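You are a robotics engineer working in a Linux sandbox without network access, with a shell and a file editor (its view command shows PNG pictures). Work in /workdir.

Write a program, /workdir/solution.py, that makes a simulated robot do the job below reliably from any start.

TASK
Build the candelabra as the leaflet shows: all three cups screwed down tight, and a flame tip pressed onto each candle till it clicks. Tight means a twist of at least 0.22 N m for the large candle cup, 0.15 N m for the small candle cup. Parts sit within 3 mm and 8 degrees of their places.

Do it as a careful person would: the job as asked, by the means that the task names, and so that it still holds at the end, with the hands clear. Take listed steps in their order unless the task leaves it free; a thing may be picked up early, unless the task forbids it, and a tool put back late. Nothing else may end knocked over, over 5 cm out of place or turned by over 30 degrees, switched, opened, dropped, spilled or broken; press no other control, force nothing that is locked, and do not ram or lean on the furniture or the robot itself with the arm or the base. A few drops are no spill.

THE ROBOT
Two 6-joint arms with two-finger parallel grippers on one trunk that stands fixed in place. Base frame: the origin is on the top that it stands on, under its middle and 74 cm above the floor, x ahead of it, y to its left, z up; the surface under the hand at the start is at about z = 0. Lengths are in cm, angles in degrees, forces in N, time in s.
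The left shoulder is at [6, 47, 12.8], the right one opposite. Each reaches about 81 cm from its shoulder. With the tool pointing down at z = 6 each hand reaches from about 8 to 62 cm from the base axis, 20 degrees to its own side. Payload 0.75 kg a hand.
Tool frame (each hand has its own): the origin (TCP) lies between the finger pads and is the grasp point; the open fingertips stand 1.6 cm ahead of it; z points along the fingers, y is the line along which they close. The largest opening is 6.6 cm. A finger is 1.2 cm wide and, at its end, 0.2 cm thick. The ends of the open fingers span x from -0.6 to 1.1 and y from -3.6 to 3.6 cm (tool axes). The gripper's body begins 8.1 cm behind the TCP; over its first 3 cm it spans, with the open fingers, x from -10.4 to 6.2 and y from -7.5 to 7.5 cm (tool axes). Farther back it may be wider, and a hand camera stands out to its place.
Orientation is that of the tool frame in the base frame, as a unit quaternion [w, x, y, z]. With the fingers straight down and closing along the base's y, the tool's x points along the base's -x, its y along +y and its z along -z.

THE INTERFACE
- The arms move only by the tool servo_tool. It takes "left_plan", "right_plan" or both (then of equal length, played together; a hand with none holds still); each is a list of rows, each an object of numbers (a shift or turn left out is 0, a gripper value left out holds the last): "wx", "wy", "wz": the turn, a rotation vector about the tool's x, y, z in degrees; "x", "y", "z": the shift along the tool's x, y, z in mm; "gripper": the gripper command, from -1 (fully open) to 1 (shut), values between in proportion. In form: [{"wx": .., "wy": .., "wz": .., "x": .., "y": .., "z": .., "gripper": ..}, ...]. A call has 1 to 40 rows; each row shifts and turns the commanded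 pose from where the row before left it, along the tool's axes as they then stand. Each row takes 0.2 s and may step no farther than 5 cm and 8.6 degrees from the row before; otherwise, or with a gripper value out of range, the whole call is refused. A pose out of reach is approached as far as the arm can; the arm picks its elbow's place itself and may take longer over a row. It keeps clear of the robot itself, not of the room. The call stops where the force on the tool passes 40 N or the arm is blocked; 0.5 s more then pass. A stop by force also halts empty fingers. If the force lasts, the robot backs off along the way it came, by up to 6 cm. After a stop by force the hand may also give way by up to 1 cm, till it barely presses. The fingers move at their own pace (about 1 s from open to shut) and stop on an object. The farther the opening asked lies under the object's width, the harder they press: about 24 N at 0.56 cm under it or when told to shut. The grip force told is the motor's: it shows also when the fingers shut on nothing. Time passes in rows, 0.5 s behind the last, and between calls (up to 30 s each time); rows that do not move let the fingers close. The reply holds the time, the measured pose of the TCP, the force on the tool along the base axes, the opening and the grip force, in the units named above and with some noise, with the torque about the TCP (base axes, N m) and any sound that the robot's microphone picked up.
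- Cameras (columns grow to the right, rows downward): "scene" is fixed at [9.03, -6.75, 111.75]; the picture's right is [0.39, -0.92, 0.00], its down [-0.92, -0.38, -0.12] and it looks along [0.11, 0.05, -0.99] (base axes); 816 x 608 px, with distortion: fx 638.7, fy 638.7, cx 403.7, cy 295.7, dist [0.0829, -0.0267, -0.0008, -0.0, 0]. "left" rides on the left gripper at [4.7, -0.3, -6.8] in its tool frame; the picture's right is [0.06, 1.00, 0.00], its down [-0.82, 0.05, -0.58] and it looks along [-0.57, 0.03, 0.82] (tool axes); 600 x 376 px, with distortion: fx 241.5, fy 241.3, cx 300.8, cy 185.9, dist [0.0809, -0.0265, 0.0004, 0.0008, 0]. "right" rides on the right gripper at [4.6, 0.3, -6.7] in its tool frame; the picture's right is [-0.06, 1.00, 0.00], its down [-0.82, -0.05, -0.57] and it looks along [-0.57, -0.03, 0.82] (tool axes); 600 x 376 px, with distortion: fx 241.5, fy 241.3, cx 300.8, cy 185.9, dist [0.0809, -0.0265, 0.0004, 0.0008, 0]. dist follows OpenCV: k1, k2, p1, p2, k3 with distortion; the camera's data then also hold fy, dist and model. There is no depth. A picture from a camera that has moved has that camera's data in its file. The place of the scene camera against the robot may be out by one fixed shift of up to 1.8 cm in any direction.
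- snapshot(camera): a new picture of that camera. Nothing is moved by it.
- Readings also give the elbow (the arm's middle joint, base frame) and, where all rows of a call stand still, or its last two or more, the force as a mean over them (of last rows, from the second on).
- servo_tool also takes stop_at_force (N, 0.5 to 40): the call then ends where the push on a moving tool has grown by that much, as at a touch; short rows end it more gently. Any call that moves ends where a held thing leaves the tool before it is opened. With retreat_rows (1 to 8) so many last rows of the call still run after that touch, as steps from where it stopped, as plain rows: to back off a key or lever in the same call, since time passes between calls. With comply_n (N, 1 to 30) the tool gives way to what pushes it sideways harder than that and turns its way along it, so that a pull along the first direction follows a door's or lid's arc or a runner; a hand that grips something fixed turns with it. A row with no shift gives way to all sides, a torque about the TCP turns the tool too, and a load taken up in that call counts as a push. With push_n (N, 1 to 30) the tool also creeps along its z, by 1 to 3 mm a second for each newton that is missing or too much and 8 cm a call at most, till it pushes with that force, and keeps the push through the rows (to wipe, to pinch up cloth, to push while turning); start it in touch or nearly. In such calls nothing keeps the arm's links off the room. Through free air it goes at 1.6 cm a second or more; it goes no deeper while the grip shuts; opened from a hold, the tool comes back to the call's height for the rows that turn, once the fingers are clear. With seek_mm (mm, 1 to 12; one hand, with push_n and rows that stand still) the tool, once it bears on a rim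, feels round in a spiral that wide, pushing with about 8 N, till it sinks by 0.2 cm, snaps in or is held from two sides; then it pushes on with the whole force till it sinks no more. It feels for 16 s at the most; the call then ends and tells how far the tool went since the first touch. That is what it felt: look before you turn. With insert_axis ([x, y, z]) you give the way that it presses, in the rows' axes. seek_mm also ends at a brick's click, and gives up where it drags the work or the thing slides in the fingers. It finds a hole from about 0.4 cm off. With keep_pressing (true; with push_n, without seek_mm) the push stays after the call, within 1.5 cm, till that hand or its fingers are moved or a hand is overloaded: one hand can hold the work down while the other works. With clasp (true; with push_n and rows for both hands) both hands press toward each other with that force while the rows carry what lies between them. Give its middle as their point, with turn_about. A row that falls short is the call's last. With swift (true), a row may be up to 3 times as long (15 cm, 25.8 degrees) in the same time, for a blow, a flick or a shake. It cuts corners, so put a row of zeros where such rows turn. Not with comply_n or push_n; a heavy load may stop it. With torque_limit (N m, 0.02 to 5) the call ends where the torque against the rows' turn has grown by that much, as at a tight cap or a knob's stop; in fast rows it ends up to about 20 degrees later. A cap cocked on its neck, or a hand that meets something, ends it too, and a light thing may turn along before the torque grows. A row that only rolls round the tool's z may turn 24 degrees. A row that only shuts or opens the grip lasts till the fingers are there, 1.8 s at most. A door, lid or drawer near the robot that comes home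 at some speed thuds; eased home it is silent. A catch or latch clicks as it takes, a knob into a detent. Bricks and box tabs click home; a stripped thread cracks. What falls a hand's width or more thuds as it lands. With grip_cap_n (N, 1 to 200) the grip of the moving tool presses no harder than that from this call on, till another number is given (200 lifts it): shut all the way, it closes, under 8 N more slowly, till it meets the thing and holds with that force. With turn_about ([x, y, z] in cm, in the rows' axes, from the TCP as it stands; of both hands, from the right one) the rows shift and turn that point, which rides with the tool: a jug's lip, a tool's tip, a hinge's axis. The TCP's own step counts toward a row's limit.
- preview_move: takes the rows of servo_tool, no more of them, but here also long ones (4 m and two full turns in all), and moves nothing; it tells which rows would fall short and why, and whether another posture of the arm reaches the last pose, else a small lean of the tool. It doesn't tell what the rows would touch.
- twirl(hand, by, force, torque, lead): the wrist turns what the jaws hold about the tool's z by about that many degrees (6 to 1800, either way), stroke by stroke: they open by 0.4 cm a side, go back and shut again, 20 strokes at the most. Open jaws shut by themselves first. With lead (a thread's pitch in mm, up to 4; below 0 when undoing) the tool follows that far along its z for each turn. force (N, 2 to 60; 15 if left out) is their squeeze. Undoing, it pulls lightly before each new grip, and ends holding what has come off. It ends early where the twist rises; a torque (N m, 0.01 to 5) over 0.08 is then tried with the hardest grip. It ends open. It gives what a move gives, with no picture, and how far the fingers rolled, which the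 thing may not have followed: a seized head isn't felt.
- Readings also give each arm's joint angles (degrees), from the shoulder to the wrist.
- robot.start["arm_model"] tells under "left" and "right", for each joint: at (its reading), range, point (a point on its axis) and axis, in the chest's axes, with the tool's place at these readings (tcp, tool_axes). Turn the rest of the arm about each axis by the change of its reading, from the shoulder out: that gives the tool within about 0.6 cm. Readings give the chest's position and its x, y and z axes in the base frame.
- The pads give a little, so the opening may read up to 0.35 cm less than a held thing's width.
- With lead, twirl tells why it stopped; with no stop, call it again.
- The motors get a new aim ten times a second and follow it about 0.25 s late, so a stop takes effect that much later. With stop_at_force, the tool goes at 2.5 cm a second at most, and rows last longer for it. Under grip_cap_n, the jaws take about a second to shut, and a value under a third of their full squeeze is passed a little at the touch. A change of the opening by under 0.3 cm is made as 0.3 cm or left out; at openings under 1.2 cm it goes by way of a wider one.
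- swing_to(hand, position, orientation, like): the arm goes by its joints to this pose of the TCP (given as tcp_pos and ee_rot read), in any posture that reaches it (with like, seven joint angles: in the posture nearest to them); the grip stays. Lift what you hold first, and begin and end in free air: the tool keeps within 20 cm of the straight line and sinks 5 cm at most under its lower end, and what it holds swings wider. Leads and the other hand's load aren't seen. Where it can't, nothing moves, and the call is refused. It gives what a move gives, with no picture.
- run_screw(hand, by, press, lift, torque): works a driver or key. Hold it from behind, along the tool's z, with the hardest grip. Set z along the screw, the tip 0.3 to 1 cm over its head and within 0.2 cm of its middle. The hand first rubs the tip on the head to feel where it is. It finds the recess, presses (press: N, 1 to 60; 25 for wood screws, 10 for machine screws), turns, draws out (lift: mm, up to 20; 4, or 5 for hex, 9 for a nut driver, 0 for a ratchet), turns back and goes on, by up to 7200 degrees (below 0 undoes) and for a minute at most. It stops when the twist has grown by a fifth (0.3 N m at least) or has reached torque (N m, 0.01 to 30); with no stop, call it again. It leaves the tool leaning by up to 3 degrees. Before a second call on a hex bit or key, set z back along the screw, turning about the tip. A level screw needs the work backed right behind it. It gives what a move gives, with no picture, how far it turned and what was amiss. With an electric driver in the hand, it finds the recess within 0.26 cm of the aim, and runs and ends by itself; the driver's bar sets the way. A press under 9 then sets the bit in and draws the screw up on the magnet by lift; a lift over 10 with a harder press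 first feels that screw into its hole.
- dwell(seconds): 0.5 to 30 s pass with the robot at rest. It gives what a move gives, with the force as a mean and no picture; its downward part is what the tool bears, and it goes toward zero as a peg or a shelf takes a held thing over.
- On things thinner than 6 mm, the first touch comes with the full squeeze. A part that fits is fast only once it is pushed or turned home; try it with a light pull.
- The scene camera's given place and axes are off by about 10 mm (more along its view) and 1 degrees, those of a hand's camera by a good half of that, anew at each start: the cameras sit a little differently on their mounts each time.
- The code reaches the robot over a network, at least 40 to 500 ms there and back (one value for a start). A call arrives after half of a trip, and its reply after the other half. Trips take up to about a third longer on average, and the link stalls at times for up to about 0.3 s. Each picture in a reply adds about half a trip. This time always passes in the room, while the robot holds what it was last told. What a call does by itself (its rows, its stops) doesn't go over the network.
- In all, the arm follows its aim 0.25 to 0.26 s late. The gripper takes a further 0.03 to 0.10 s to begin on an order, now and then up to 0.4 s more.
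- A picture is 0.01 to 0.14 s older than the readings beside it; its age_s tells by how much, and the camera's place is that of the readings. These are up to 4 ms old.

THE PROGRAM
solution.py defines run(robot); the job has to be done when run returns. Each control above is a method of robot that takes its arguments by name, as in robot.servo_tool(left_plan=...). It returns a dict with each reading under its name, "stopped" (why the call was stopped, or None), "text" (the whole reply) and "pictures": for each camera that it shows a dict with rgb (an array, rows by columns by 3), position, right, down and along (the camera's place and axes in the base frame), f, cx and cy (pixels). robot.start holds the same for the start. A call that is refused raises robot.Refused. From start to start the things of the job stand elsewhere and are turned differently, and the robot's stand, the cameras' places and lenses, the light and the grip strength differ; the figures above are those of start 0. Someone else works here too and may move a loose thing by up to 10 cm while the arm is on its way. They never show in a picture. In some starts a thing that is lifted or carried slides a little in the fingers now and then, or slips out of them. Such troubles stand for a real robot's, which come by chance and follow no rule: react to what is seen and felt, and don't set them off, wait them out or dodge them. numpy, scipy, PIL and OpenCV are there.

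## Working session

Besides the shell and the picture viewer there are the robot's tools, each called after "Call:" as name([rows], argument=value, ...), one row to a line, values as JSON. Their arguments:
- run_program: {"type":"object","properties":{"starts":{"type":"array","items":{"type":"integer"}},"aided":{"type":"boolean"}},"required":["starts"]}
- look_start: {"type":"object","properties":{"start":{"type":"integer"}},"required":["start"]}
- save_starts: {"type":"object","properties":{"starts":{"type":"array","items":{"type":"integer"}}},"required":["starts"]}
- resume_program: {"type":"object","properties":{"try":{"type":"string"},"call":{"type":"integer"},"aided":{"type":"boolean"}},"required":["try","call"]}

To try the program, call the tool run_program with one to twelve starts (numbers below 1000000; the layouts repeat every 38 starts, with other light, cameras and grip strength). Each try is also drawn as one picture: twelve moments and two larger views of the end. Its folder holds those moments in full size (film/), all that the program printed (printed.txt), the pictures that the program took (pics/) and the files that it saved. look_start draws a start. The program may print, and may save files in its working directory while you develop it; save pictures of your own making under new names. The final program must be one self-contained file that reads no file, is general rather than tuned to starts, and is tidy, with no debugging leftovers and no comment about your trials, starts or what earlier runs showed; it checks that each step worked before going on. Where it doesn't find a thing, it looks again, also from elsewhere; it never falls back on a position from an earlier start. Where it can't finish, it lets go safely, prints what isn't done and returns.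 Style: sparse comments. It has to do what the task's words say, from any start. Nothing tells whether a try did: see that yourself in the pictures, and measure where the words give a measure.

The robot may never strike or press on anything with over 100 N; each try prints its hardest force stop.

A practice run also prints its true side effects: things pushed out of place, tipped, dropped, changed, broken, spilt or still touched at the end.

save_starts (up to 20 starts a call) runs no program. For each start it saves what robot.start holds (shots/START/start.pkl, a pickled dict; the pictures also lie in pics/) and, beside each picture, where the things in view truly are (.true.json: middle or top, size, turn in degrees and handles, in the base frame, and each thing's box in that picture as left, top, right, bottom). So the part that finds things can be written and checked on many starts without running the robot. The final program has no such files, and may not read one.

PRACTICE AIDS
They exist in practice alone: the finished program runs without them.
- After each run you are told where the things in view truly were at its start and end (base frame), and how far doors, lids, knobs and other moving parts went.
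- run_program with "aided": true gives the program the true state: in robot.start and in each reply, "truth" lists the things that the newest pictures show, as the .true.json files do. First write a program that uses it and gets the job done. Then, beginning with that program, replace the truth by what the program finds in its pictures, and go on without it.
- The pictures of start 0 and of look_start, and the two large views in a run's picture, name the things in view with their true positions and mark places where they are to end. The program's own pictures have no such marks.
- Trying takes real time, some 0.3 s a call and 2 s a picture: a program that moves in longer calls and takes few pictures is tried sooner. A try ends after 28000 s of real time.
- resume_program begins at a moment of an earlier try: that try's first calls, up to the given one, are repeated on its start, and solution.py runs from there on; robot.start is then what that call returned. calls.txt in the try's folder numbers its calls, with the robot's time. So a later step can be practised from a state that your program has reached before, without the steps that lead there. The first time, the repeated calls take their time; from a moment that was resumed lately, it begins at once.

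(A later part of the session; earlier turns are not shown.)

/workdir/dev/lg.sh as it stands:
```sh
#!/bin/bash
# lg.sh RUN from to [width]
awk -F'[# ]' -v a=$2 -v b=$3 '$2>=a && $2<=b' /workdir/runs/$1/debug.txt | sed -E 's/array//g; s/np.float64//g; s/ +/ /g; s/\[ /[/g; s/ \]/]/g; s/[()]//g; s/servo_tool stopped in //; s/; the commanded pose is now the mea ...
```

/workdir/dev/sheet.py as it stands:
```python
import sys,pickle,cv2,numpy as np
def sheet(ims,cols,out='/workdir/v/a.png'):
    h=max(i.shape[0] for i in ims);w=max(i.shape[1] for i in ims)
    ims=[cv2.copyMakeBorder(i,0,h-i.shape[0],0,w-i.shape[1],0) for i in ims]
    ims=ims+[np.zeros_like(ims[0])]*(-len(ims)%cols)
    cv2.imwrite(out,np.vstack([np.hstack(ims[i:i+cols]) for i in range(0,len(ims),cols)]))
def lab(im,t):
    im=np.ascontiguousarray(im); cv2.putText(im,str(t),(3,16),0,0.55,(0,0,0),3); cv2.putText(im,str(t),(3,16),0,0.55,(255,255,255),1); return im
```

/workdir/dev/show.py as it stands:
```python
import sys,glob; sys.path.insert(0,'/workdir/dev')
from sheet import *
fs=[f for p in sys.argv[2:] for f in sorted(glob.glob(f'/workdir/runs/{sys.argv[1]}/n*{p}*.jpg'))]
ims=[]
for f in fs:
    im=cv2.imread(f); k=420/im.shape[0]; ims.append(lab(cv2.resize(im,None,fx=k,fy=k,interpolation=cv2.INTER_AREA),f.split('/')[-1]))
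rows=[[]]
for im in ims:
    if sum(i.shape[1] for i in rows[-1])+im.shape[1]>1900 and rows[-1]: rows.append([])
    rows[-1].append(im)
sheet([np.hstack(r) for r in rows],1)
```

```bash
cd /workdir; cat src/j_skills.py src/k_fetch.py
```

```text
# ---------------------------------------------------------------- looking at, taking and holding parts

VIEWS = [pointing(heading, tilt, roll) @ shift(-far * Z) for heading in range(0, 360, 20) for tilt in (0, 15, 30, 45, 60, 75)
         for roll in (0, 60, 120, -120, -60) for far in (6, 10, 15, 21)]
WAIST = 12


def level(T):
    """The link that carries the candelabra at its waist, set upright on the table."""
    return shift((*T[:2, 3], WAIST)) @ turn(Z * bearing(T[:, 0]))


class Hands(Bench):
    def vantage(self, arm, patch, avoid=(), unlike=None, margin=2.0, slant=55):
        """A posture with a clear, slanting view of some points, and with another bearing than the eye unlike."""
        point, space = patch.mean(0), self.space(arm, *avoid)
        blockers = [part.body(0) for part in self.near(point, 10)] + self.other(arm).bodies()
        options, best = [], (np.inf, None)
        for T in shift(point) @ VIEWS:
            ray = (T @ arm.mount.T)[:3, 3] - point
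            cost = ((between(ray, Z) - slant) / 15) ** 2 + norm(ray) / 4
            if unlike is not None:
                cost += 6 * np.cos(np.radians(bearing(ray) - bearing(unlike - point))) ** 2
            options += [(cost + strain(q) + 3 * (q[4] < 0) + abs(q - arm.joints).sum() / 100, T, q) for q in arm.solutions(T)]
        for cost, T, q in sorted(options, key=first):
            if cost > best[0]:
                break
            if space.room(q) > margin:
                best = min(best, (cost + 12 * (1 - arm.imagine(T, blockers).sees(patch).mean()), q), key=first)
        if best[1] is None:
            raise Trouble(f'the {arm.name} hand finds no place to look from')
        return best[1]

    def resight(self, arm, part, steady=True):
        """Looks at a part before taking it. Returns its pose as this arm will meet it."""
        sight, before, expected = self.look(arm), part.pose, part.centre
        if part in self.work:
            self.gauge(arm, [sight], expected)
            return part.pose
        part.lay(before, steady)
        with spreads(sight.hand[-1:], 2):
            score = settle(part, [sight], CLOSE, self.near(expected, 8, part))
        note('resight', part.kind, score, sight, part)
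        if score < 0.45:
            self.parts.remove(part)
            raise Trouble(f'the {part.kind} is not where it was')
        felt = resolve(sight.hand[:-1])[0] @ inv(resolve(sight.hand)[0]) @ part.pose
        part.ground()
        if norm(part.centre - expected) > 1.2:
            raise Trouble(f'the {part.kind} has moved')
        return felt

    def take(self, plan, part):
        arm = plan.arm
        self.focus = part.centre
        self.rest(self.other(arm))
        arm.grip(WIDEST)
        self.go(arm, arm.posture(part.pose @ plan.grip @ shift(-STANDOFF * Z), plan.pick))
        arm.way_out = [arm.pose]
        for distances in ((4.5, 3), (2, 1.2, 0.6, 0.2, 0, 0, 0)):
            goal = self.resight(arm, part) @ plan.grip
            arm.grip(gape(part.kind))
            left = arm.creep(goal, goal[:3, 2], distances, Z, free=0, give=0.8)
        self.failed.append(goal)
        note('reached', left, arm.error(goal))
        if left > 0.5:
            raise Trouble(f'the fingers do not get round the {part.kind}')
        arm.grip(0)
        if not arm.holds(part):
            raise Trouble(f'the fingers missed the {part.kind}')
        arm.held, arm.hold, arm.way_out = part, inv(plan.grip), []
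        self.failed.pop()

    def lift(self, arm):
        arm.creep(shift(4 * Z) @ arm.pose, Z, (3.7, 3.3, 2.7, 1.5, 0))
        self.check_hold(arm)

    def check_hold(self, arm, sight=None):
        """Measures how the part sits in the fingers; it may have swung about their line of closing."""
        sight, fits = sight or self.look(arm), []
        for swing, reaches, doubt in ((1, CLOSE[2:], 0), (1, (25, 20, 16) + CLOSE, 0.02), (20, (25, 20, 16) + CLOSE, 0.06)):
            links = arm.hold_links(swing)
            view = sight.showing([Body(SHAPES[arm.held.kind], sight.hand + links)])
            fits.append((Fit([view], reaches).score() - doubt, resolve(links)[0]))
            note('hold', arm, fits[-1][0], view, twist(inv(links[0].prior) @ links[0].T), swing)
        score, arm.hold = max(fits, key=first)
        if not arm.holds(arm.held) or score < 0.3:
            raise Trouble(f'the {arm.held.kind} slipped in the fingers')

    def viewpoints(self, arm, hover, point):
        """Two tool poses near hover from which the camera sees a point past the part that it holds."""
        space, patch, options = self.space(arm), point + ring(0.7, 0, 0.8), []
        for offset in np.vstack([ring(2, 0, 1.5), ring(3.5, 0.5, 2.3), ring(5, 1, 2.6)]):
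            T = shift(offset) @ hover
            view, q = arm.imagine(T), nearest(arm.solutions(T), arm.joints)
            if q is not None and abs(q - arm.joints).max() < 40 and min(space.gaps(T)) > 0.7:
                seen = view.sees(patch) & view.inside(view.project(patch), 25)
                options.append((seen.mean() - 0.03 * norm(offset) - 0.1 * strain(q), T, point - view.pose[:3, 3]))
        pairs = [(a[0] + b[0] + min(between(a[2], b[2]), 25) / 25, a[1], b[1]) for a, b in itertools.combinations(options, 2)]
        for _, A, B in sorted(pairs, key=first)[::-1]:
            if all(min(space.gaps(blend(P, Q, t))) > 0.6 for P, Q in ((hover, A), (A, B), (B, hover)) for t in (0.33, 0.67)):
                return A, B
        return [hover]

    def gauge(self, arm, sights, point):
        """Fits the work, and the part held, to some sights, as this arm meets them. Tells how well each part shows."""
        work = {part: part.body() for part in self.standing() if part in self.work}
        links, views = arm.hold_links(1) if arm.held else [], []
        footing = self.work[0].chain[0]
        footing.prior = level(footing.T)
        for sight in sights:
            hand = sight.hand if sight.arm is arm else sights[0].hand
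            views.append(sight.showing([*work.values()] + ([Body(SHAPES[arm.held.kind], hand + links)] if links else [])))
        with spreads([s.hand[-1] for s in sights], 3), spreads([s.hand[-1] for s in sights if s.arm is arm], 0.03):
            fit = Fit(views, CLOSE)
        note('gauge', arm, fit, views, self.work[0], point, links, work)
        if fit.score(*(work[part] for part in self.near(point, 5) if part in work)) < 0.3:
            footing.T = level(self.site)
            raise Trouble('the candelabra is not where it was')
        if links:
            arm.hold = resolve(links)[0]
        self.site = shift(-WAIST * Z) @ level(footing.T)
        return {part: fit.score(body) for part, body in work.items()}

    def locate(self, sights, reach):
        """Finds the candelabra anew after it may have slid by up to reach, and spun."""
        footing = self.work[0].chain[0]

        def skin(parts):
            return [thinned(apply(inv(footing.T) @ part.pose, SKINS[part.kind]), 1.0) for part in parts if part.kind in SKINS]

        def vote(points, moves, known):
            poses = np.array([shift(v) @ level(footing.T) @ turn(Z * angle) for v, angle in moves])
            cloud = np.einsum('nij,mj->nmi', poses[:, :3, :3], np.vstack(points)) + poses[:, None, :3, 3]
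            worth = sum(sample(brass_votes(sight, known), sight.project(cloud)).mean(1) for sight in sights)
            footing.T = poses[(worth - [0.01 * norm(v) + 0.003 * abs(angle) for v, angle in moves]).argmax()]

        column = [ring(5.8, 0.6 - WAIST, 1), ring(3.5, 1.8 - WAIST, 1.5), *skin(self.work[:7])]
        for span, step in ((reach, 1), (0.75, 0.25)):
            vote(column, [(v, 0) for v in corners(*[np.arange(-span, span + 0.1, step)] * 2, [0])], self.loose())
        if len(self.work) > 7:
            vote(skin(self.work[7:]), [(0 * Z, angle) for angle in range(-40, 41, 2)], self.loose() + self.work[:7])
        sights = best_views(sights, footing.T[:3, 3] - 4 * Z, 3) or sights
        self.gauge(sights[0].arm, sights, footing.T[:3, 3])
        if 3 < len(self.work) <= 7:
            footing.T = footing.T @ turn(Z * socket_bearing(self.work[3].pose, sights))
            self.gauge(sights[0].arm, sights, footing.T[:3, 3])

    def overlook(self, arm):
        """Looks at the whole candelabra."""
        hub = self.work[3].pose
        patch = np.vstack([corners((-SOCKET, SOCKET), (-0.3, 0.3), [2.9]), ring(4, -7.5, 6), corners((-8, 8), [0], [7.5])])
        self.go(arm, self.vantage(arm, apply(hub, patch), margin=3.5))
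        arm.grip(WIDEST)
        self.locate([self.look(arm)], 3)

    def lower(self, arm, target, heights, free, give=0.3, leak=0.0):
        """Lowers the held part toward a pose, through these heights over it. Returns the height reached."""
        return arm.creep(target @ inv(arm.hold), -Z, heights, arm.hold[:3, 3], free, give, leak=leak)

    def release(self, arm, back=4.0):
        arm.grip(gape(arm.held.kind, 1.0))
        arm.held, arm.way_out = None, []
        goal = arm.pose @ shift(-back * Z)
        arm.creep(goal, -goal[:3, 2], np.linspace(back, 0, 5)[1:])
# ---------------------------------------------------------------- bringing parts within reach, and finding them again

SPOTS = corners(range(10, 46, 2), range(-40, 40, 2), [0])


def laid(kind, spot, attitudes, spins=SPINS):
    """Poses of a part on the table at a spot, in these attitudes."""
    centred = [placed(T, 0) @ shift(-CENTRES[kind]) for T in attitudes]
    return [shift(spot - Z * apply(T, CLOUDS[kind])[:, 2].min()) @ spin @ T for T in centred for spin in spins]


def resting(kind, spot):
    """The ways in which a part may be left at a spot on the table."""
    if kind == 'arm':
        return laid(kind, spot, [turn(v) for v in (90 * X, -90 * X, 28.5 * Y)], SPINS[::2])
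    return laid(kind, spot, [np.eye(4)])


def footprint(site):
    """The table under the finished candelabra."""
    return apply(site, np.vstack([ring(6, 0, 1), ring(3, 0, 1), ring(2.5, 0, 1) + 8 * X, ring(2.5, 0, 1) - 8 * X, 0 * Z]))


def cheapest(choosers, pose, seat, limit=25.0):
    plan = None
    for chooser in choosers:
        plan = chooser.best(pose, seat, plan.cost if plan else limit) or plan
    return plan


class Fetcher(Hands):
    def choosers(self, part):
        points = self.obstacles(part)
        return [Chooser(arm, part.kind, points, self.failed) for arm in self.arms]

    def free_spots(self, part, near, count):
        """Open places on the table, spread out, the best first."""
        size, taken = np.ptp(CLOUDS[part.kind][:, 0]) / 2, self.obstacles(part)
        if part.kind != 'foot':
            taken = np.vstack([taken, footprint(self.site)])
        room = cKDTree(taken[:, :2]).query(SPOTS[:, :2])[0] - size
        cost, spots = norm(SPOTS - near, axis=1) / 8 + 12 / room.clip(0.1, 8), []
        for spot in SPOTS[cost.argsort()][:(room > 2.5).sum()]:
            if all(norm(spot - other) > 6 for other in spots):
                spots.append(spot)
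        return spots[:count]

    def relay(self, part, pose, choosers, seat, limit):
        """A plan that takes a part from a pose to a spot from where it can be taken to its seat."""
        best = None
        for spot in self.free_spots(part, self.site[:3, 3] * [1, 0, 0], 8):
            poses = resting(part.kind, spot)
            for group in [[T] for T in poses] if part.kind == 'arm' else [poses]:
                second = cheapest(choosers, group[0], seat, min(limit, 12))
                opener = second and cheapest(choosers, pose, Seat(group), limit - second.cost)
                if opener:
                    best, limit = opener, opener.cost + second.cost
            if best and limit < 9:
                break
        return best

    def fetch(self, parts, seat):
        """Takes one of these parts in a hand that can bring it to the seat."""
        for _ in range(6):
            options = []
            for part in parts:
                choosers = self.choosers(part)
                plan = cheapest(choosers, part.pose, seat)
                options.append((plan.cost if plan else 28 + norm(part.centre - self.site[:3, 3]) / 99, plan, part, choosers))
            for cost, plan, part, choosers in sorted(options, key=first):
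                detour = self.relay(part, part.pose, choosers, seat, cost - 3) if cost > 8 else None
                if not (plan or detour):
                    detour = self.upending(part, choosers) or self.shifting(part, choosers, seat)
                if detour or plan:
                    break
            else:
                self.make_room(part)
                continue
            note('plan', part, detour or plan, not detour)
            self.take(detour or plan, part)
            self.lift((detour or plan).arm)
            if not detour:
                return plan
            self.set_down(detour)
            parts = [part]
        raise Trouble(f'the {part.kind} does not come within reach')

    def upending(self, part, choosers):
        """A plan that lays a part that is upside down on its side; a pan then topples upright."""
        best, lean = None, 78 if 'pan' in part.kind else 90
        for spot in self.free_spots(part, part.centre * [1, 1, 0], 6) if part.pose[2, 2] < -0.5 else []:
            seat = Seat(laid(part.kind, spot, [turn(Y * lean)]), 4, 1, (130, 135, 140), [0])
            for spin in SPINS:
                if plan := cheapest(choosers, part.pose @ spin, seat, best.cost if best else 25):
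                    best, plan.grip, plan.pose = plan, spin @ plan.grip, plan.pose @ inv(spin)
        return best

    def shifting(self, part, choosers, seat):
        """A plan that moves a part, lying as it does, to where it can be got further."""
        tilts = TILTS + (90, 100, 115, 125, 140) if part.pose[2, 2] > -0.5 else (150, 165, 180)
        for spot in self.free_spots(part, np.array([28, 0, 0]), 6):
            for T in laid(part.kind, spot, [part.pose], SPINS[::3]):
                plan = cheapest(choosers, part.pose, Seat([T], tilts=tilts))
                if plan and (T[2, 2] < -0.5 or cheapest(choosers, T, seat, 10) or self.relay(part, T, choosers, seat, 12)):
                    return plan
        return None

    def make_room(self, part):
        """Moves the nearest loose thing away from a part that the fingers cannot get round."""
        self.focus = apply(part.pose, GRIPS[part.kind].point)
        others = self.near(self.focus, GRIPS[part.kind].width / 2 + 7, part, *self.work)
        if not others:
            self.parts.remove(part)
            raise Trouble(f'neither hand can take the {part.kind} to its place')
        self.put_aside(min(others, key=lambda other: norm(other.centre - self.focus)))

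    def set_down(self, plan):
        arm, part = plan.arm, plan.arm.held
        self.focus = plan.pose[:3, 3]
        self.go(arm, arm.posture(shift((3 + plan.fall) * Z) @ plan.pose @ inv(arm.hold), plan.put))
        self.check_hold(arm)
        self.lower(arm, shift(plan.fall * Z) @ plan.pose, (2.2, 1.5, 1, 0.6, 0.3, 0.1, -0.1, -0.3), 0.5, 0.25)
        part.lay(placed(plan.pose, [*(arm.pose @ arm.hold)[:2, 3], plan.pose[2, 3]]))
        self.release(arm)
        self.resight(arm, part, False)

    def put_aside(self, part, arm=None):
        """Moves a part, from the table or from this arm's hand, to a free spot."""
        choosers = [c for c in self.choosers(part) if arm in (None, c.arm)]
        pose = arm.pose @ arm.hold if arm else part.pose
        spots = self.free_spots(part, pose[:3, 3] * [1, 1, 0], 12)
        for poses in [resting(part.kind, spot) for spot in spots] + [laid(part.kind, spot, [part.pose]) for spot in spots]:
            plan = cheapest(choosers, pose, Seat(poses, 4, 1, grips=arm and [(0, inv(arm.hold))]), 14)
            if plan:
                note('plan', part, plan, 'aside')
                if arm is None:
                    self.take(plan, part)
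                    self.lift(plan.arm)
                return self.set_down(plan)
        raise Trouble(f'there is no free spot for the {part.kind}')

    def review(self, sights):
        if self.work and best_views(sights, self.work[0].centre):
            with contextlib.suppress(Trouble):
                self.locate(sights, 11)
        self.revise(sights, True)

    def search(self, kind=None):
        """Looks the table over, from where the trouble was outward, till nothing of this kind is missing."""
        sights = []
        for arm in self.arms[::1 if self.focus[1] > 0 else -1]:
            self.rest(self.other(arm))
            arm.grip(WIDEST)
            space = self.space(arm)
            stations = [q for q in (station(arm, *view) for view in SURVEY) if space.room(q) > 2.5]
            stations.sort(key=lambda q: -self.prospect(arm.imagine(arm.frame(q))))
            for group in (stations[:3], self.lookouts(arm), stations[3:]):
                for q in group:
                    self.go(arm, q)
                    sights.append(self.look(arm))
                self.review(sights)
                if not any(kind in (None, other) for other in self.missing()):
                    return

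    def lookouts(self, arm):
        """Postures that show the table round the foot, where the stations' view is blocked."""
        for point in self.work[0].pose[:3, 3] + ring(9, 1, 10) if self.work else []:
            with contextlib.suppress(Trouble):
                yield self.vantage(arm, point + ring(3.5, 0, 3), margin=6, slant=30)

    def prospect(self, view):
        """How well a view shows the table round the trouble."""
        patch = self.focus * [1, 1, 0] + np.vstack([ring(2, 0, 2), ring(8, 0, 5)])
        return view.sees(patch).mean() / norm(view.pose[:3, 3] - patch.mean(0))
```

```bash
cd /workdir; for r in 93 97 100; do echo == $r; grep -n -i "trouble" runs/046_start$r/debug.txt | cut -c1-150; done; cat dev/harness.py
```

```text
== 93
69:#191 TROUBLE the right hand lost its load | play < push < creep < lift < fetch < bring < fit < attempt
116:#406 TROUBLE the large pan is not where it was | resight < take < fetch < bring < fit < attempt
124:#419 TROUBLE the large pan is not where it was | resight < take < fetch < bring < fit < attempt
131:#432 TROUBLE the large pan is not where it was | resight < take < fetch < bring < fit < attempt
518:#1505 TROUBLE the flame does not click | snap < fit < attempt
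525:#1537 TROUBLE the fingers missed the flame | take < take_again < fit < attempt
531:#1562 TROUBLE the fingers missed the flame | take < take_again < fit < attempt
537:#1588 TROUBLE the fingers missed the flame | take < take_again < fit < attempt
543:#1613 TROUBLE the fingers missed the flame | take < take_again < fit < attempt
549:#1637 TROUBLE the fingers missed the flame | take < take_again < fit < attempt
555:#1662 TROUBLE the fingers missed the flame | take < take_again < fit < attempt
561:#1688 TROUBLE the fingers missed the flame | take < take_again < fit < attempt
567:#1716 TROUBLE the fingers missed the flame | take < take_again < fit < attempt
573:#1743 TROUBLE the fingers missed the flame | take < take_again < fit < attempt
== 97
16:#71 TROUBLE the arm met something on its way | travel < <genexpr> < <genexpr> < go < set_down < prepare < attempt
66:#304 TROUBLE the right hand lost its load | play < travel < <genexpr> < <genexpr> < go < thread < bring < fit < attempt
411:#1428 TROUBLE the candle does not go on | thread < bring < fit < attempt
438:#1500 TROUBLE the candle slipped in the fingers | check_hold < thread < bring < fit < attempt
524:#1704 TROUBLE the flame does not click | snap < fit < attempt
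531:#1736 TROUBLE the fingers missed the flame | take < take_again < fit < attempt
537:#1762 TROUBLE the fingers missed the flame | take < take_again < fit < attempt
543:#1789 TROUBLE the fingers missed the flame | take < take_again < fit < attempt
549:#1812 TROUBLE the fingers missed the flame | take < take_again < fit < attempt
555:#1837 TROUBLE the fingers missed the flame | take < take_again < fit < attempt
561:#1863 TROUBLE the fingers missed the flame | take < take_again < fit < attempt
567:#1891 TROUBLE the fingers missed the flame | take < take_again < fit < attempt
573:#1916 TROUBLE the fingers missed the flame | take < take_again < fit < attempt
579:#1943 TROUBLE the fingers missed the flame | take < take_again < fit < attempt
== 100
281:#1087 TROUBLE the fingers missed the small cup | regrip < screw < fit < attempt
287:#1120 TROUBLE the fingers missed the small cup | take < take_again < fit < attempt
291:#1131 TROUBLE the candelabra is not where it was | gauge < resight < take < take_again < fit < attempt
295:#1139 TROUBLE the candelabra is not where it was | gauge < resight < take < take_again < fit < attempt
299:#1147 TROUBLE the candelabra is not where it was | gauge < resight < take < take_again < fit < attempt
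304:#1159 TROUBLE the candelabra is not where it was | gauge < resight < take < take_again < fit < attempt
308:#1173 TROUBLE the candelabra is not where it was | gauge < resight < take < take_again < fit < attempt
312:#1184 TROUBLE the candelabra is not where it was | gauge < resight < take < take_again < fit < attempt
316:#1195 TROUBLE the candelabra is not where it was | gauge < resight < take < take_again < fit < attempt
320:#1206 TROUBLE the candelabra is not where it was | gauge < resight < take < take_again < fit < attempt
import sys; sys.path.insert(0,'/workdir/dev')
from core import *
import resource,core,traceback,io
LOG=[]; STATE=dict(truth=None,n=0,k=0,keep=True); DBG=open('debug.txt','w',buffering=1)
def dbg(*a): print(f"#{STATE['n']}",*[round(float(x),2) if isinstance(x,(float,np.floating)) else x for x in a],file=DBG)
_call=Link.call
def call(self,name,**k):
    r=_call(self,name,**k); STATE['n']+=1
    if r.get('truth'): STATE['truth']=r['truth']
    if r['stopped']: dbg('STOP',name,r['stopped'])
    for key in r:
        if 'sound' in key or 'heard' in key: dbg('SOUND',key,r[key])
    STATE['last']=r
    if name=='snapshot' and STATE['keep']: LOG.append(dict(n=STATE['n'],cam=k['camera'],pic=r['pictures'][k['camera']],state={a:b for a,b in self.readings.items() if a not in('pictures','text','truth')},truth=r.get('truth')))
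    return r
Link.call=call
def save(robot): pickle.dump(dict(start=robot.start,log=LOG),open('log.pkl','wb'))
def pic(name,ims):
    sheet(ims,min(3,len(ims)),f"n{STATE['n']:04d}_{name.replace(' ','_')}.jpg")
def truth(kind,near=None):
    T=[t for t in STATE['truth'] or [] if KIND.get(t['name'])==kind]
    if near is not None: T.sort(key=lambda t:norm(t['centre']-near))
    return [(t['centre'],t['yaw'],t.get('tilt')) for t in T]
def dump(tag,views):
    if any(k in tag for k in STATE.get('dump',())):
        with open(f"v{STATE['n']:04d}_{tag.replace(' ','_')}.pkl",'wb') as f: Packer(f).dump(views)
def note(what,*a):
    if what=='resight':
        kind,score,sight,part=a; dump('see_'+kind,[sight.showing([part.body()])]); dbg(what,kind,score,part.centre,'tilt',between(part.pose[:3,2],Z),truth(kind,part.centre)[:1]); pic('see_'+kind,[overlay(sight,[part.body()],k=1,box=(0,0,600,376))])
    elif what=='hold':
        arm,score,view,d,swing=a; H=STATE.setdefault('holds',[]); H.append((score,d,overlay(view,k=1.5,box=(0,0,600,376)),view))
        if swing>1:
            best=max(H,key=first); dbg(what,arm.held.kind,np.array([h[0] for h in H]),'open',arm.opening,best[1]); pic('hold_'+arm.held.kind,[best[2]]); dump('hold_'+arm.held.kind,[best[3]]); H.clear()
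    elif what=='gauge':
        arm,fit,views,host,point,links,work=a
        dbg(what,' '.join(f'{p.kind[:1]}{p.kind[6:7]}{fit.score(b)*100:.0f}' for p,b in work.items()),'foot',twist(inv(host.chain[0].prior)@host.chain[0].T),*(['held',[round(float(fit.score(v.bodies[-1])),2) for v in views],twist(inv(links[0].prior)@links[0].T),'doubt',10*fit.doubt(host.chain,views[0].hand+links,point)] if links else []))
        dump('gauge_'+(arm.held.kind if links else 'work'),views); pic('gauge_'+(arm.held.kind if links else 'work'),[overlay(v,k=1.5,box=(0,0,600,376)) for v in views])
    elif what=='travel':
        if abs(a[0].joints-a[1]).max()>4: dbg('TRAVEL',len(a)>2,a[0].joints,a[1])
    elif what=='creep':
        arm,goal,point,way,d=a
        if STATE.get('creep') is True or (arm.held and arm.held.kind in STATE.get('creep',()) and arm.way_out and way[2]<-.6):
            gap,ang=arm.error(goal,point); l=gap@way; dbg('  c',d,l,(10*(gap-l*way))[:2].round(1),ang.round(1),arm.link.readings[arm.name+'_force'][2])
    elif what=='plan':
        part,p,direct=a; dbg('PLAN',part.kind,part.centre,p.arm.name,direct,'cost',p.cost,'tilt',between(-p.grip[:3,2],Z),'fall',p.fall,p.pose[:3,3],p.pick.round() if p.pick is not None else None,p.put.round())
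    elif what=='entered':
        arm,d=a; dbg(what,d,truth(arm.held.kind,arm.pose[:3,3])[:1],truth('foot'))
    elif what=='confirm':
        part,score,e=a; dbg('CONFIRM',part.kind,score,e,part.centre,truth(part.kind,part.centre)[:1],truth('foot'))
    elif what=='braced':
        arm,c,T,q=a; dbg(what,arm.name,c,q.round(),'tilt',between(T[:3,2],-Z),'err',*arm.error(T,1.6*Z),arm.link.readings[arm.name+'_force'],truth('foot'))
    elif what=='fine': arm,n=a; dbg('  f',arm.joints[5],arm.torque,n,[t[1:] for t in truth(arm.held.kind,arm.pose[:3,3])[:1]+truth('foot')+truth('hub')])
    elif what=='reply': brief(a[0])
    elif what=='checkpoint':
        if a[1]=='survey':
            save(a[0].link.robot); LOG.clear(); STATE['keep']=False; dbg('SURVEY missing',a[0].missing(),[(p.kind,p.centre) for p in a[0].parts if p.kind in ('foot','arm')])
        checkpoint(a[0],'survey' if a[1]=='survey' else str(len(a[0].work)-1))
    elif what=='trouble': dbg('TROUBLE',a[1],'|',' < '.join(f.name for f in traceback.extract_tb(a[1].__traceback__)[::-1]))
    elif what=='found':
        dbg('FOUND',[(*f,truth(f[0],f[1])[:1]) for f in a[0]],'missing',a[1]); dump('found',a[2][-8:]) if STATE.get('lost',0)<4 and (a[0] or a[1]) and len(a[2])!=22 else 0; STATE['lost']=STATE.get('lost',0)+bool(a[0] or a[1]); pic('found',[overlay(s,[p.body() for p in a[3]],k=1,box=(0,0,600,376)) for s in a[2][-6:]])
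    elif what=='bundle': dbg(what,[round(sum(h for s,b,h,n in a[0].hits if s.arm.name==nm)/sum(n for s,b,h,n in a[0].hits if s.arm.name==nm),2) for nm in('left','right')])
    elif what=='review':
        if a[1]<.55: dbg(what,*a)
    else: dbg(what,*a)
core.note=note
def checkpoint(b,name):
    b.link.call('dwell',seconds=.5); link=b.link; r=link.robot; rd=link.readings; link.robot=None; link.readings={k:v for k,v in rd.items() if k!='pictures'}
    pickle.dump((b,STATE['n']),open(f'ck_{name}.pkl','wb')); link.robot=r; link.readings=rd; dbg('CHECKPOINT',name,'cpu',time.process_time(),'t',rd['time'],time.strftime('%H:%M'),'MB',resource.getrusage(0).ru_maxrss//1024)
def restore(robot,path):
    b,STATE['n']=pickle.load(open('/workdir/runs/'+path,'rb')); b.link.robot=robot; b.link.readings=robot.start; STATE['truth']=robot.start.get('truth'); b.__class__=Builder
    if b.work and b.work[0].chain[1][2,3]==-15:
        v=b.work[0].chain[0]; v.T=v.prior=v.T@shift(-3*Z); v.spread=np.array([.4,.4,.15,.5,.5,2]); b.work[0].chain[1][2,3]=-12; b.site=shift(-12*Z)@level(v.T)
        if len(b.work)>3: h=b.work[3].chain[-1]; h.spread[5]=0; h.prior=placed(aligned(h.T,Z),h.prior[:3,3])
    b.__dict__.setdefault('failed',[])
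    for p in b.parts: p.__dict__.setdefault('fast',False)
    return b
_route=Space.route
def route(self,goal,*a,**k):
    t=time.process_time()
    try: return _route(self,goal,*a,**k)
    except Trouble:
        link=self.arm.link; r=link.robot; link.robot=None; pickle.dump((self,goal),open(f"route_{STATE['n']}.pkl",'wb')); link.robot=r; raise
    finally:
        if time.process_time()-t>3: dbg('slow route',time.process_time()-t)
Space.route=route
def brief(r,*more):
    dbg('REPLY',r['stopped'],{k:v for k,v in r.items() if not k.startswith(('left_','right_','chest')) and 'joints allow' not in k and k not in('text','truth','pictures','stopped')},*[(k,r[k]) for k in more])

def build(b,first=0,last=18):
    for n in range(first,last+1):
        b.attempt(b.fit,n) if n else b.attempt(b.prepare)
        checkpoint(b,str(n))
class Timeout(BaseException): pass
def deadline(seconds):
    import signal
    def bang(*a): raise Timeout()
    try: signal.signal(signal.SIGALRM,bang); signal.alarm(int(seconds))
    except ValueError: dbg('no alarm')
    STATE['until']=time.time()+seconds
_call2=Link.call
def call2(self,name,**k):
    if time.time()>STATE.get('until',1e99): raise Timeout()
    return _call2(self,name,**k)
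Link.call=call2
```

```bash
cd /workdir; dev/lg.sh 046_start93 1450 1565 330; echo; dev/lg.sh 046_start97 1660 1740 330
```

```text
#1451 hold flame [0.73 0.71 0.69] open 1.34 [0. 0.01 0.01 -0.41 0.15 0.29]
#1457 gauge f0 h0 sc66 sc69 c73 uc0 sp29 lc64 v0 a0 sp73 c56 a0 b0 c56 lp75 foot [-0.04 0.06 0.3 -0.03 0.56 -0.51] held [0.85, 0.71] [-0. -0. -0. 0.32 -0.06 -0.23] doubt [0.47 1.4 0.44]
#1461 c 2.15 1.38 [2.4 2.] [-1.9 2. -2.9] 6.4
#1462 c 1.8 1.14 [4.7 2.3] [-1.9 1.7 -1.7] 6.8
#1463 c 1.5 1.28 [0.4 1.7] [-1.4 1.6 -1.7] 7.2
#1464 c 1.2 1.05 [-0.3 0.5] [-1.3 1.3 -1.1] 5.9
#1465 c 0.95 0.88 [0.6 -0.9] [-1.4 1. -1.2] 7.3
#1466 c 0.7 0.67 [1.4 -0.7] [-0.7 0.7 -0.9] 6.1
#1467 c 0.45 0.36 [0.8 0.1] [-0.6 0.6 -0.3] 5.7
#1468 c 0.2 0.08 [1.4 -0.3] [-0.4 0.2 -0.1] 6.3
#1469 c -0.05 -0.07 [1.8 -0.6] [0.2 -0.1 0.] 5.9
#1470 c -0.3 -0.08 [2. -0.3] [0.8 -0.3 0.8] 6.2
#1471 c -0.55 -0.11 [2.4 -1.6] [0.6 -0.7 1.] -0.8
#1471 entered 0.11 [] [[22.8, -9.9, 9.9], -164.0, 0]
#1472 REPLY None {'time': 2583.2, 'the left tool went since the first touch': [0.26, -0.49, -0.09]}
#1472 entered 0.2 [] [[22.8, -9.9, 9.9], -164.0, 0]
#1477 hold flame [0.72 0.69 0.69] open 1.36 [-0. -0. 0.01 -0.26 0.07 0.19]
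#1486 gauge f0 h0 sc65 sc77 c72 uc0 sp26 lc67 v0 a0 sp63 c47 a0 b0 c62 lp70 foot [0.03 -0.05 0.28 -0.11 0.33 0.31] held [0.62, 0.77] [0.01 -0. -0.04 0.02 0.13 -0.02] doubt [0.55 1.45 0.51]
#1490 c 2.15 2.43 [-0.6 1.4] [-1.4 3.6 -1.8] 4.4
#1491 c 1.8 0.73 [2.1 2.4] [-2.2 2.3 -1.5] 6.6
#1492 c 1.5 1.14 [-0.4 -0.5] [-1.9 2. -1.5] -2.2
#1493 c 1.2 1.21 [-0.7 -0.2] [-1.3 1.8 -1.4] 6.1
#1494 c 0.95 0.9 [-0.3 0.6] [-0.8 1.6 -0.5] 5.4
#1495 c 0.7 0.72 [-0. -0.8] [-0.6 0.7 -0.5] 5.4
#1496 c 0.45 0.52 [0.1 -0.5] [-0.6 0.7 -0.4] 5.5
#1497 c 0.2 0.14 [1.4 0.3] [-0.4 0.4 -0.3] 6.4
#1498 c -0.05 -0.05 [1.7 -0.8] [-0. -0.1 -0.3] 5.4
#1499 c -0.3 -0.06 [2.1 -0.3] [0.5 -0.4 0.6] 6.8
#1500 c -0.55 -0.08 [2.6 -0.1] [1.1 -0.7 0.9] 6.6
#1500 entered 0.08 [] [[22.8, -9.9, 9.9], -164.0, 0]
#1501 REPLY None {'time': 2637.5, 'the left tool went since the first touch': [0.29, -0.33, -0.36]}
#1501 entered 0.47 [] [[22.8, -9.8, 9.9], -164.0, 0]
#1502 REPLY None {'time': 2639.9}
#1502 entered 8 [] [[22.8, -9.8, 9.9], -164.0, 0]
#1503 REPLY None {'time': 2642.0}
#1503 entered 14 [] [[22.8, -9.8, 9.9], -164.0, 0]
#1504 REPLY None {'time': 2644.2}
#1504 entered 20 [] [[22.8, -9.8, 9.9], -164.0, 0]
#1505 REPLY None {'time': 2646.2}
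#1505 entered 26 [] [[22.8, -9.8, 9.9], -164.0, 0]
#1505 TROUBLE the flame does not click | snap < fit < attempt
#1506 SOUND heard thud
#1522 gauge f78 h55 f0 sc0 sc0 c0 uc71 sp60 lc73 v63 a76 sp45 c0 a70 b71 c49 lp66 foot [0.1 -0.08 0.13 -0. -0.05 -0.22]
#1522 FOUND [] missing []
#1525 gauge f86 h73 f26 sc0 sc63 c95 uc0 sp54 lc74 v17 a61 sp0 c0 a0 b0 c0 lp46 foot [0.01 0.02 -0.03 0.16 0.39 0.8]
#1529 gauge f79 h74 f30 sc0 sc71 c96 uc0 sp57 lc60 v15 a53 sp0 c0 a0 b0 c0 lp47 foot [0.06 -0.02 0.02 0.21 0.19 -0.12]
#1536 reached -0.08 [0.02, 0.03, 0.09], [-0.01, 0.07, 0.1]
#1537 TROUBLE the fingers missed the flame | take < take_again < fit < attempt
#1548 gauge f79 h59 f0 sc0 sc0 c0 uc65 sp67 lc69 v64 a79 sp58 c0 a65 b75 c25 lp64 foot [-0.1 0.01 0.05 -0.05 -0.13 1.2]
#1548 FOUND [] missing []
#1550 gauge f77 h72 f20 sc21 sc74 c87 uc36 sp68 lc56 v32 a54 sp0 c55 a0 b0 c73 lp68 foot [0.12 -0.05 0.02 0.06 0.48 0.86]
#1554 gauge f79 h77 f17 sc0 sc81 c84 uc44 sp67 lc55 v25 a47 sp0 c0 a0 b0 c0 lp71 foot [0.07 -0. 0. 0.06 0.58 0.63]
#1561 reached -0.14 [-0.08, 0.02, 0.14], [0.13, 0.1 , -0.14]
#1562 TROUBLE the fingers missed the flame | take < take_again < fit < attempt

#1661 reached -0.06 [-0.03, -0.03, 0.06], [-0.09, -0.26, 0.08]
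#1668 hold flame [0.77 0.75 0.79] open 1.36 [-0.07 0.02 0.15 0.08 2.44 -0.01]
#1678 braced right 3.52 [84. 27. 105. -71. 27. 145.] tilt 45.0 err [0.01 -0.36 -0.69] [-1.72 0.75 0.01] [-1.4, -6.7, 9.5] [[21.9, 8.2, 9.9], 43.0, 0]
#1679 hold flame [0.89 0.87 0.83] open 1.36 [-0.09 0.03 0.15 0.03 -0.09 -0.01]
#1686 gauge f0 f0 b0 sc69 lc0 c71 lp0 sc0 uc0 c0 sp0 v0 c0 a50 sp57 a0 h0 foot [-0.12 0.05 0.16 -0.02 0.1 -0.68] held [0.89, 0.85] [-0.01 -0. 0.02 0.24 0.18 -0.08] doubt [1.34 1.88 1.08]
#1689 c 2.15 2.14 [1.3 0.3] [-0. -3.5 2.4] 6.2
#1690 c 1.8 1.81 [-0.7 0.4] [-0.3 -2.9 1.9] 5.6
#1691 c 1.5 1.48 [0.5 0.2] [0.2 -2.2 1.5] 5.5
#1692 c 1.2 1.22 [0.5 0.3] [0.2 -2. 1.1] 6.2
#1693 c 0.95 0.95 [1.1 0.2] [0. -1.6 1.2] 4.9
#1694 c 0.7 0.72 [1.2 0.5] [-0. -1.1 0.7] 4.6
#1695 c 0.45 0.48 [0.7 0.9] [-0. -1. 0.7] 6.2
#1696 c 0.2 0.19 [-1.2 0.3] [-0.1 -0.5 0.3] 4.9
#1697 c -0.05 0.05 [0. 0.3] [0.2 0.3 0.4] 4.8
#1698 c -0.3 -0.27 [-0.5 -0.2] [0.1 0.9 -0.2] 5.1
#1699 c -0.55 -0.29 [0.1 -0.5] [0.3 1.1 -0.2] 6.4
#1700 c -0.8 -0.33 [-0.8 -0.1] [0.4 1.5 -0.7] 7.2
#1700 entered 0.33 [[13.8, 9.7, 25.0], 4.0, 1] [[21.9, 8.2, 9.9], 43.0, 0]
#1701 REPLY None {'time': 2578.9, 'stops so far': '1, the hardest at 40 N'}
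#1701 entered 8 [[13.8, 9.7, 25.0], 4.0, 1] [[21.9, 8.2, 9.9], 43.0, 0]
#1702 REPLY None {'time': 2580.8, 'stops so far': '1, the hardest at 40 N'}
#1702 entered 14 [[13.8, 9.7, 25.0], 4.0, 1] [[21.9, 8.2, 9.9], 43.0, 0]
#1703 REPLY None {'time': 2582.7, 'stops so far': '1, the hardest at 40 N'}
#1703 entered 20 [[13.8, 9.7, 25.0], 4.0, 1] [[21.9, 8.3, 9.9], 43.0, 0]
#1704 REPLY None {'time': 2584.6, 'stops so far': '1, the hardest at 40 N'}
#1704 entered 26 [[13.8, 9.7, 25.0], 4.0, 1] [[21.9, 8.3, 9.9], 42.0, 0]
#1704 TROUBLE the flame does not click | snap < fit < attempt
#1705 SOUND heard thud, thud, thud
#1722 gauge f69 f0 b61 sc61 lc23 c71 lp68 sc44 uc49 c0 sp78 v41 f15 c0 a53 sp63 a63 h50 foot [0.11 -0.03 0.12 0.31 -0.15 0.03]
#1722 FOUND [] missing []
#1724 gauge f0 f0 b0 sc68 lc0 c75 lp44 sc0 uc0 c0 sp0 v0 f11 c0 a50 sp66 a0 h0 foot [-0.08 0.01 0.01 -0.12 0.14 -0.32]
#1728 gauge f0 f0 b0 sc73 lc0 c83 lp67 sc0 uc0 c0 sp0 v0 f15 c0 a67 sp64 a0 h0 foot [-0. 0.02 0.01 -0.13 0.21 -0.09]
#1735 reached -0.21 [0.07, 0.02, 0.23], [-0.09, -0.03, 0.18]
#1736 TROUBLE the fingers missed the flame | take < take_again < fit < attempt
```

```bash
cd /workdir; ls runs/046_start93 | grep -E "^n1(4[6-9]|5[0-4])"; ls runs/046_start97 | grep -E "^n1(6[6-9]|7[0-4])"; ls runs/046_start93 | grep -v "^n"
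```

```text
n1477_hold_flame.jpg
n1486_gauge_flame.jpg
n1522_found.jpg
n1522_gauge_work.jpg
n1525_gauge_work.jpg
n1529_gauge_work.jpg
n1548_found.jpg
n1548_gauge_work.jpg
n1668_hold_flame.jpg
n1679_hold_flame.jpg
n1686_gauge_flame.jpg
n1722_found.jpg
n1722_gauge_work.jpg
n1724_gauge_work.jpg
n1728_gauge_work.jpg
n1748_found.jpg
n1748_gauge_work.jpg
calls.txt
ck_0.pkl
ck_1.pkl
ck_10.pkl
ck_11.pkl
ck_12.pkl
ck_13.pkl
ck_14.pkl
ck_15.pkl
ck_2.pkl
ck_3.pkl
ck_4.pkl
ck_5.pkl
ck_6.pkl
ck_7.pkl
ck_8.pkl
ck_9.pkl
ck_survey.pkl
debug.txt
film
film.png
log.pkl
pics
printed.txt
solution.py
v0198_found.pkl
v0414_found.pkl
v0427_found.pkl
v0868_gauge_small_pan.pkl
v0938_gauge_small_pan.pkl
v1432_gauge_flame.pkl
v1457_gauge_flame.pkl
v1486_gauge_flame.pkl
```

```bash
cd /workdir; python3 dev/show.py 046_start93 1486_gauge 1525_gauge 1529_gauge; cp v/a.png v/b.png; python3 dev/show.py 046_start97 1668_hold 1679_hold 1686_gauge 1724_gauge 1728_gauge; dev/lg.sh 046_start93 1405 1450 250
```

```text
#1406 reached -0.23 [0.04, -0.05, 0.26], [0.04, -0.13, 0.04]
#1413 hold flame [0.8 0.79 0.8] open 1.34 [-0.16 0.01 -0.06 0.4 0.11 -0.28]
#1424 braced right 3.62 [47. 5. 141. 99. 26. 91.] tilt 45.0 err [-0.44 -0.28 -0.11] [-1.72 0.68 0.13] [-4.7, -6.3, 13.1] [[22.8, -9.9, 9.9], -164.0, 0]
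#1425 hold flame [0.75 0.72 0.69] open 1.34 [-0. 0.01 0.04 -0.41 0.14 0.29]
#1432 gauge f0 h0 sc66 sc74 c75 uc0 sp38 lc71 v0 a0 sp61 c49 a0 b0 c60 lp72 foot [-0.08 0.25 0.19 0.04 0.4 0.58] held [0.84, 0.61] [-0. -0.01 -0. 0.26 0.06 -0.18] doubt [0.47 1.38 0.45]
#1435 c 2.15 1.25 [1.4 2.1] [-2.3 3. -1.5] 6.3
#1436 c 1.8 1.18 [-0.6 0.8] [-2.3 2.3 -1.5] 6.2
#1437 c 1.5 1.46 [0.4 -0.3] [-1.6 2.1 -1.3] 5.6
#1438 c 1.2 1.25 [0.3 0.2] [-1.3 1.8 -0.8] 6.4
#1439 c 0.95 1.01 [0.1 0.4] [-1.1 1.4 -0.5] 6.4
#1440 c 0.7 0.67 [0.7 -0.1] [-0.5 1.2 -0.4] 6.1
#1441 c 0.45 0.42 [1. -0.4] [-0.4 0.7 -0.2] 5.9
#1442 c 0.2 0.14 [0.2 -0.1] [-0.3 0.5 -0.1] 5.8
#1443 c -0.05 0.01 [0.4 -0.2] [0.1 0.2 -0.] 5.4
#1444 c -0.3 -0.02 [0.8 -0.3] [0.6 -0.3 0.7] 5.2
#1445 c -0.55 -0.04 [1.1 0.2] [1.2 -0.7 0.7] 7.9
#1445 entered 0.04 [] [[22.8, -9.9, 9.9], -164.0, 0]
#1446 REPLY None {'time': 2535.1, 'the left tool went since the first touch': [0.25, -0.33, -0.1]}
#1446 entered 0.14 [] [[22.8, -9.9, 9.9], -164.0, 0]
```

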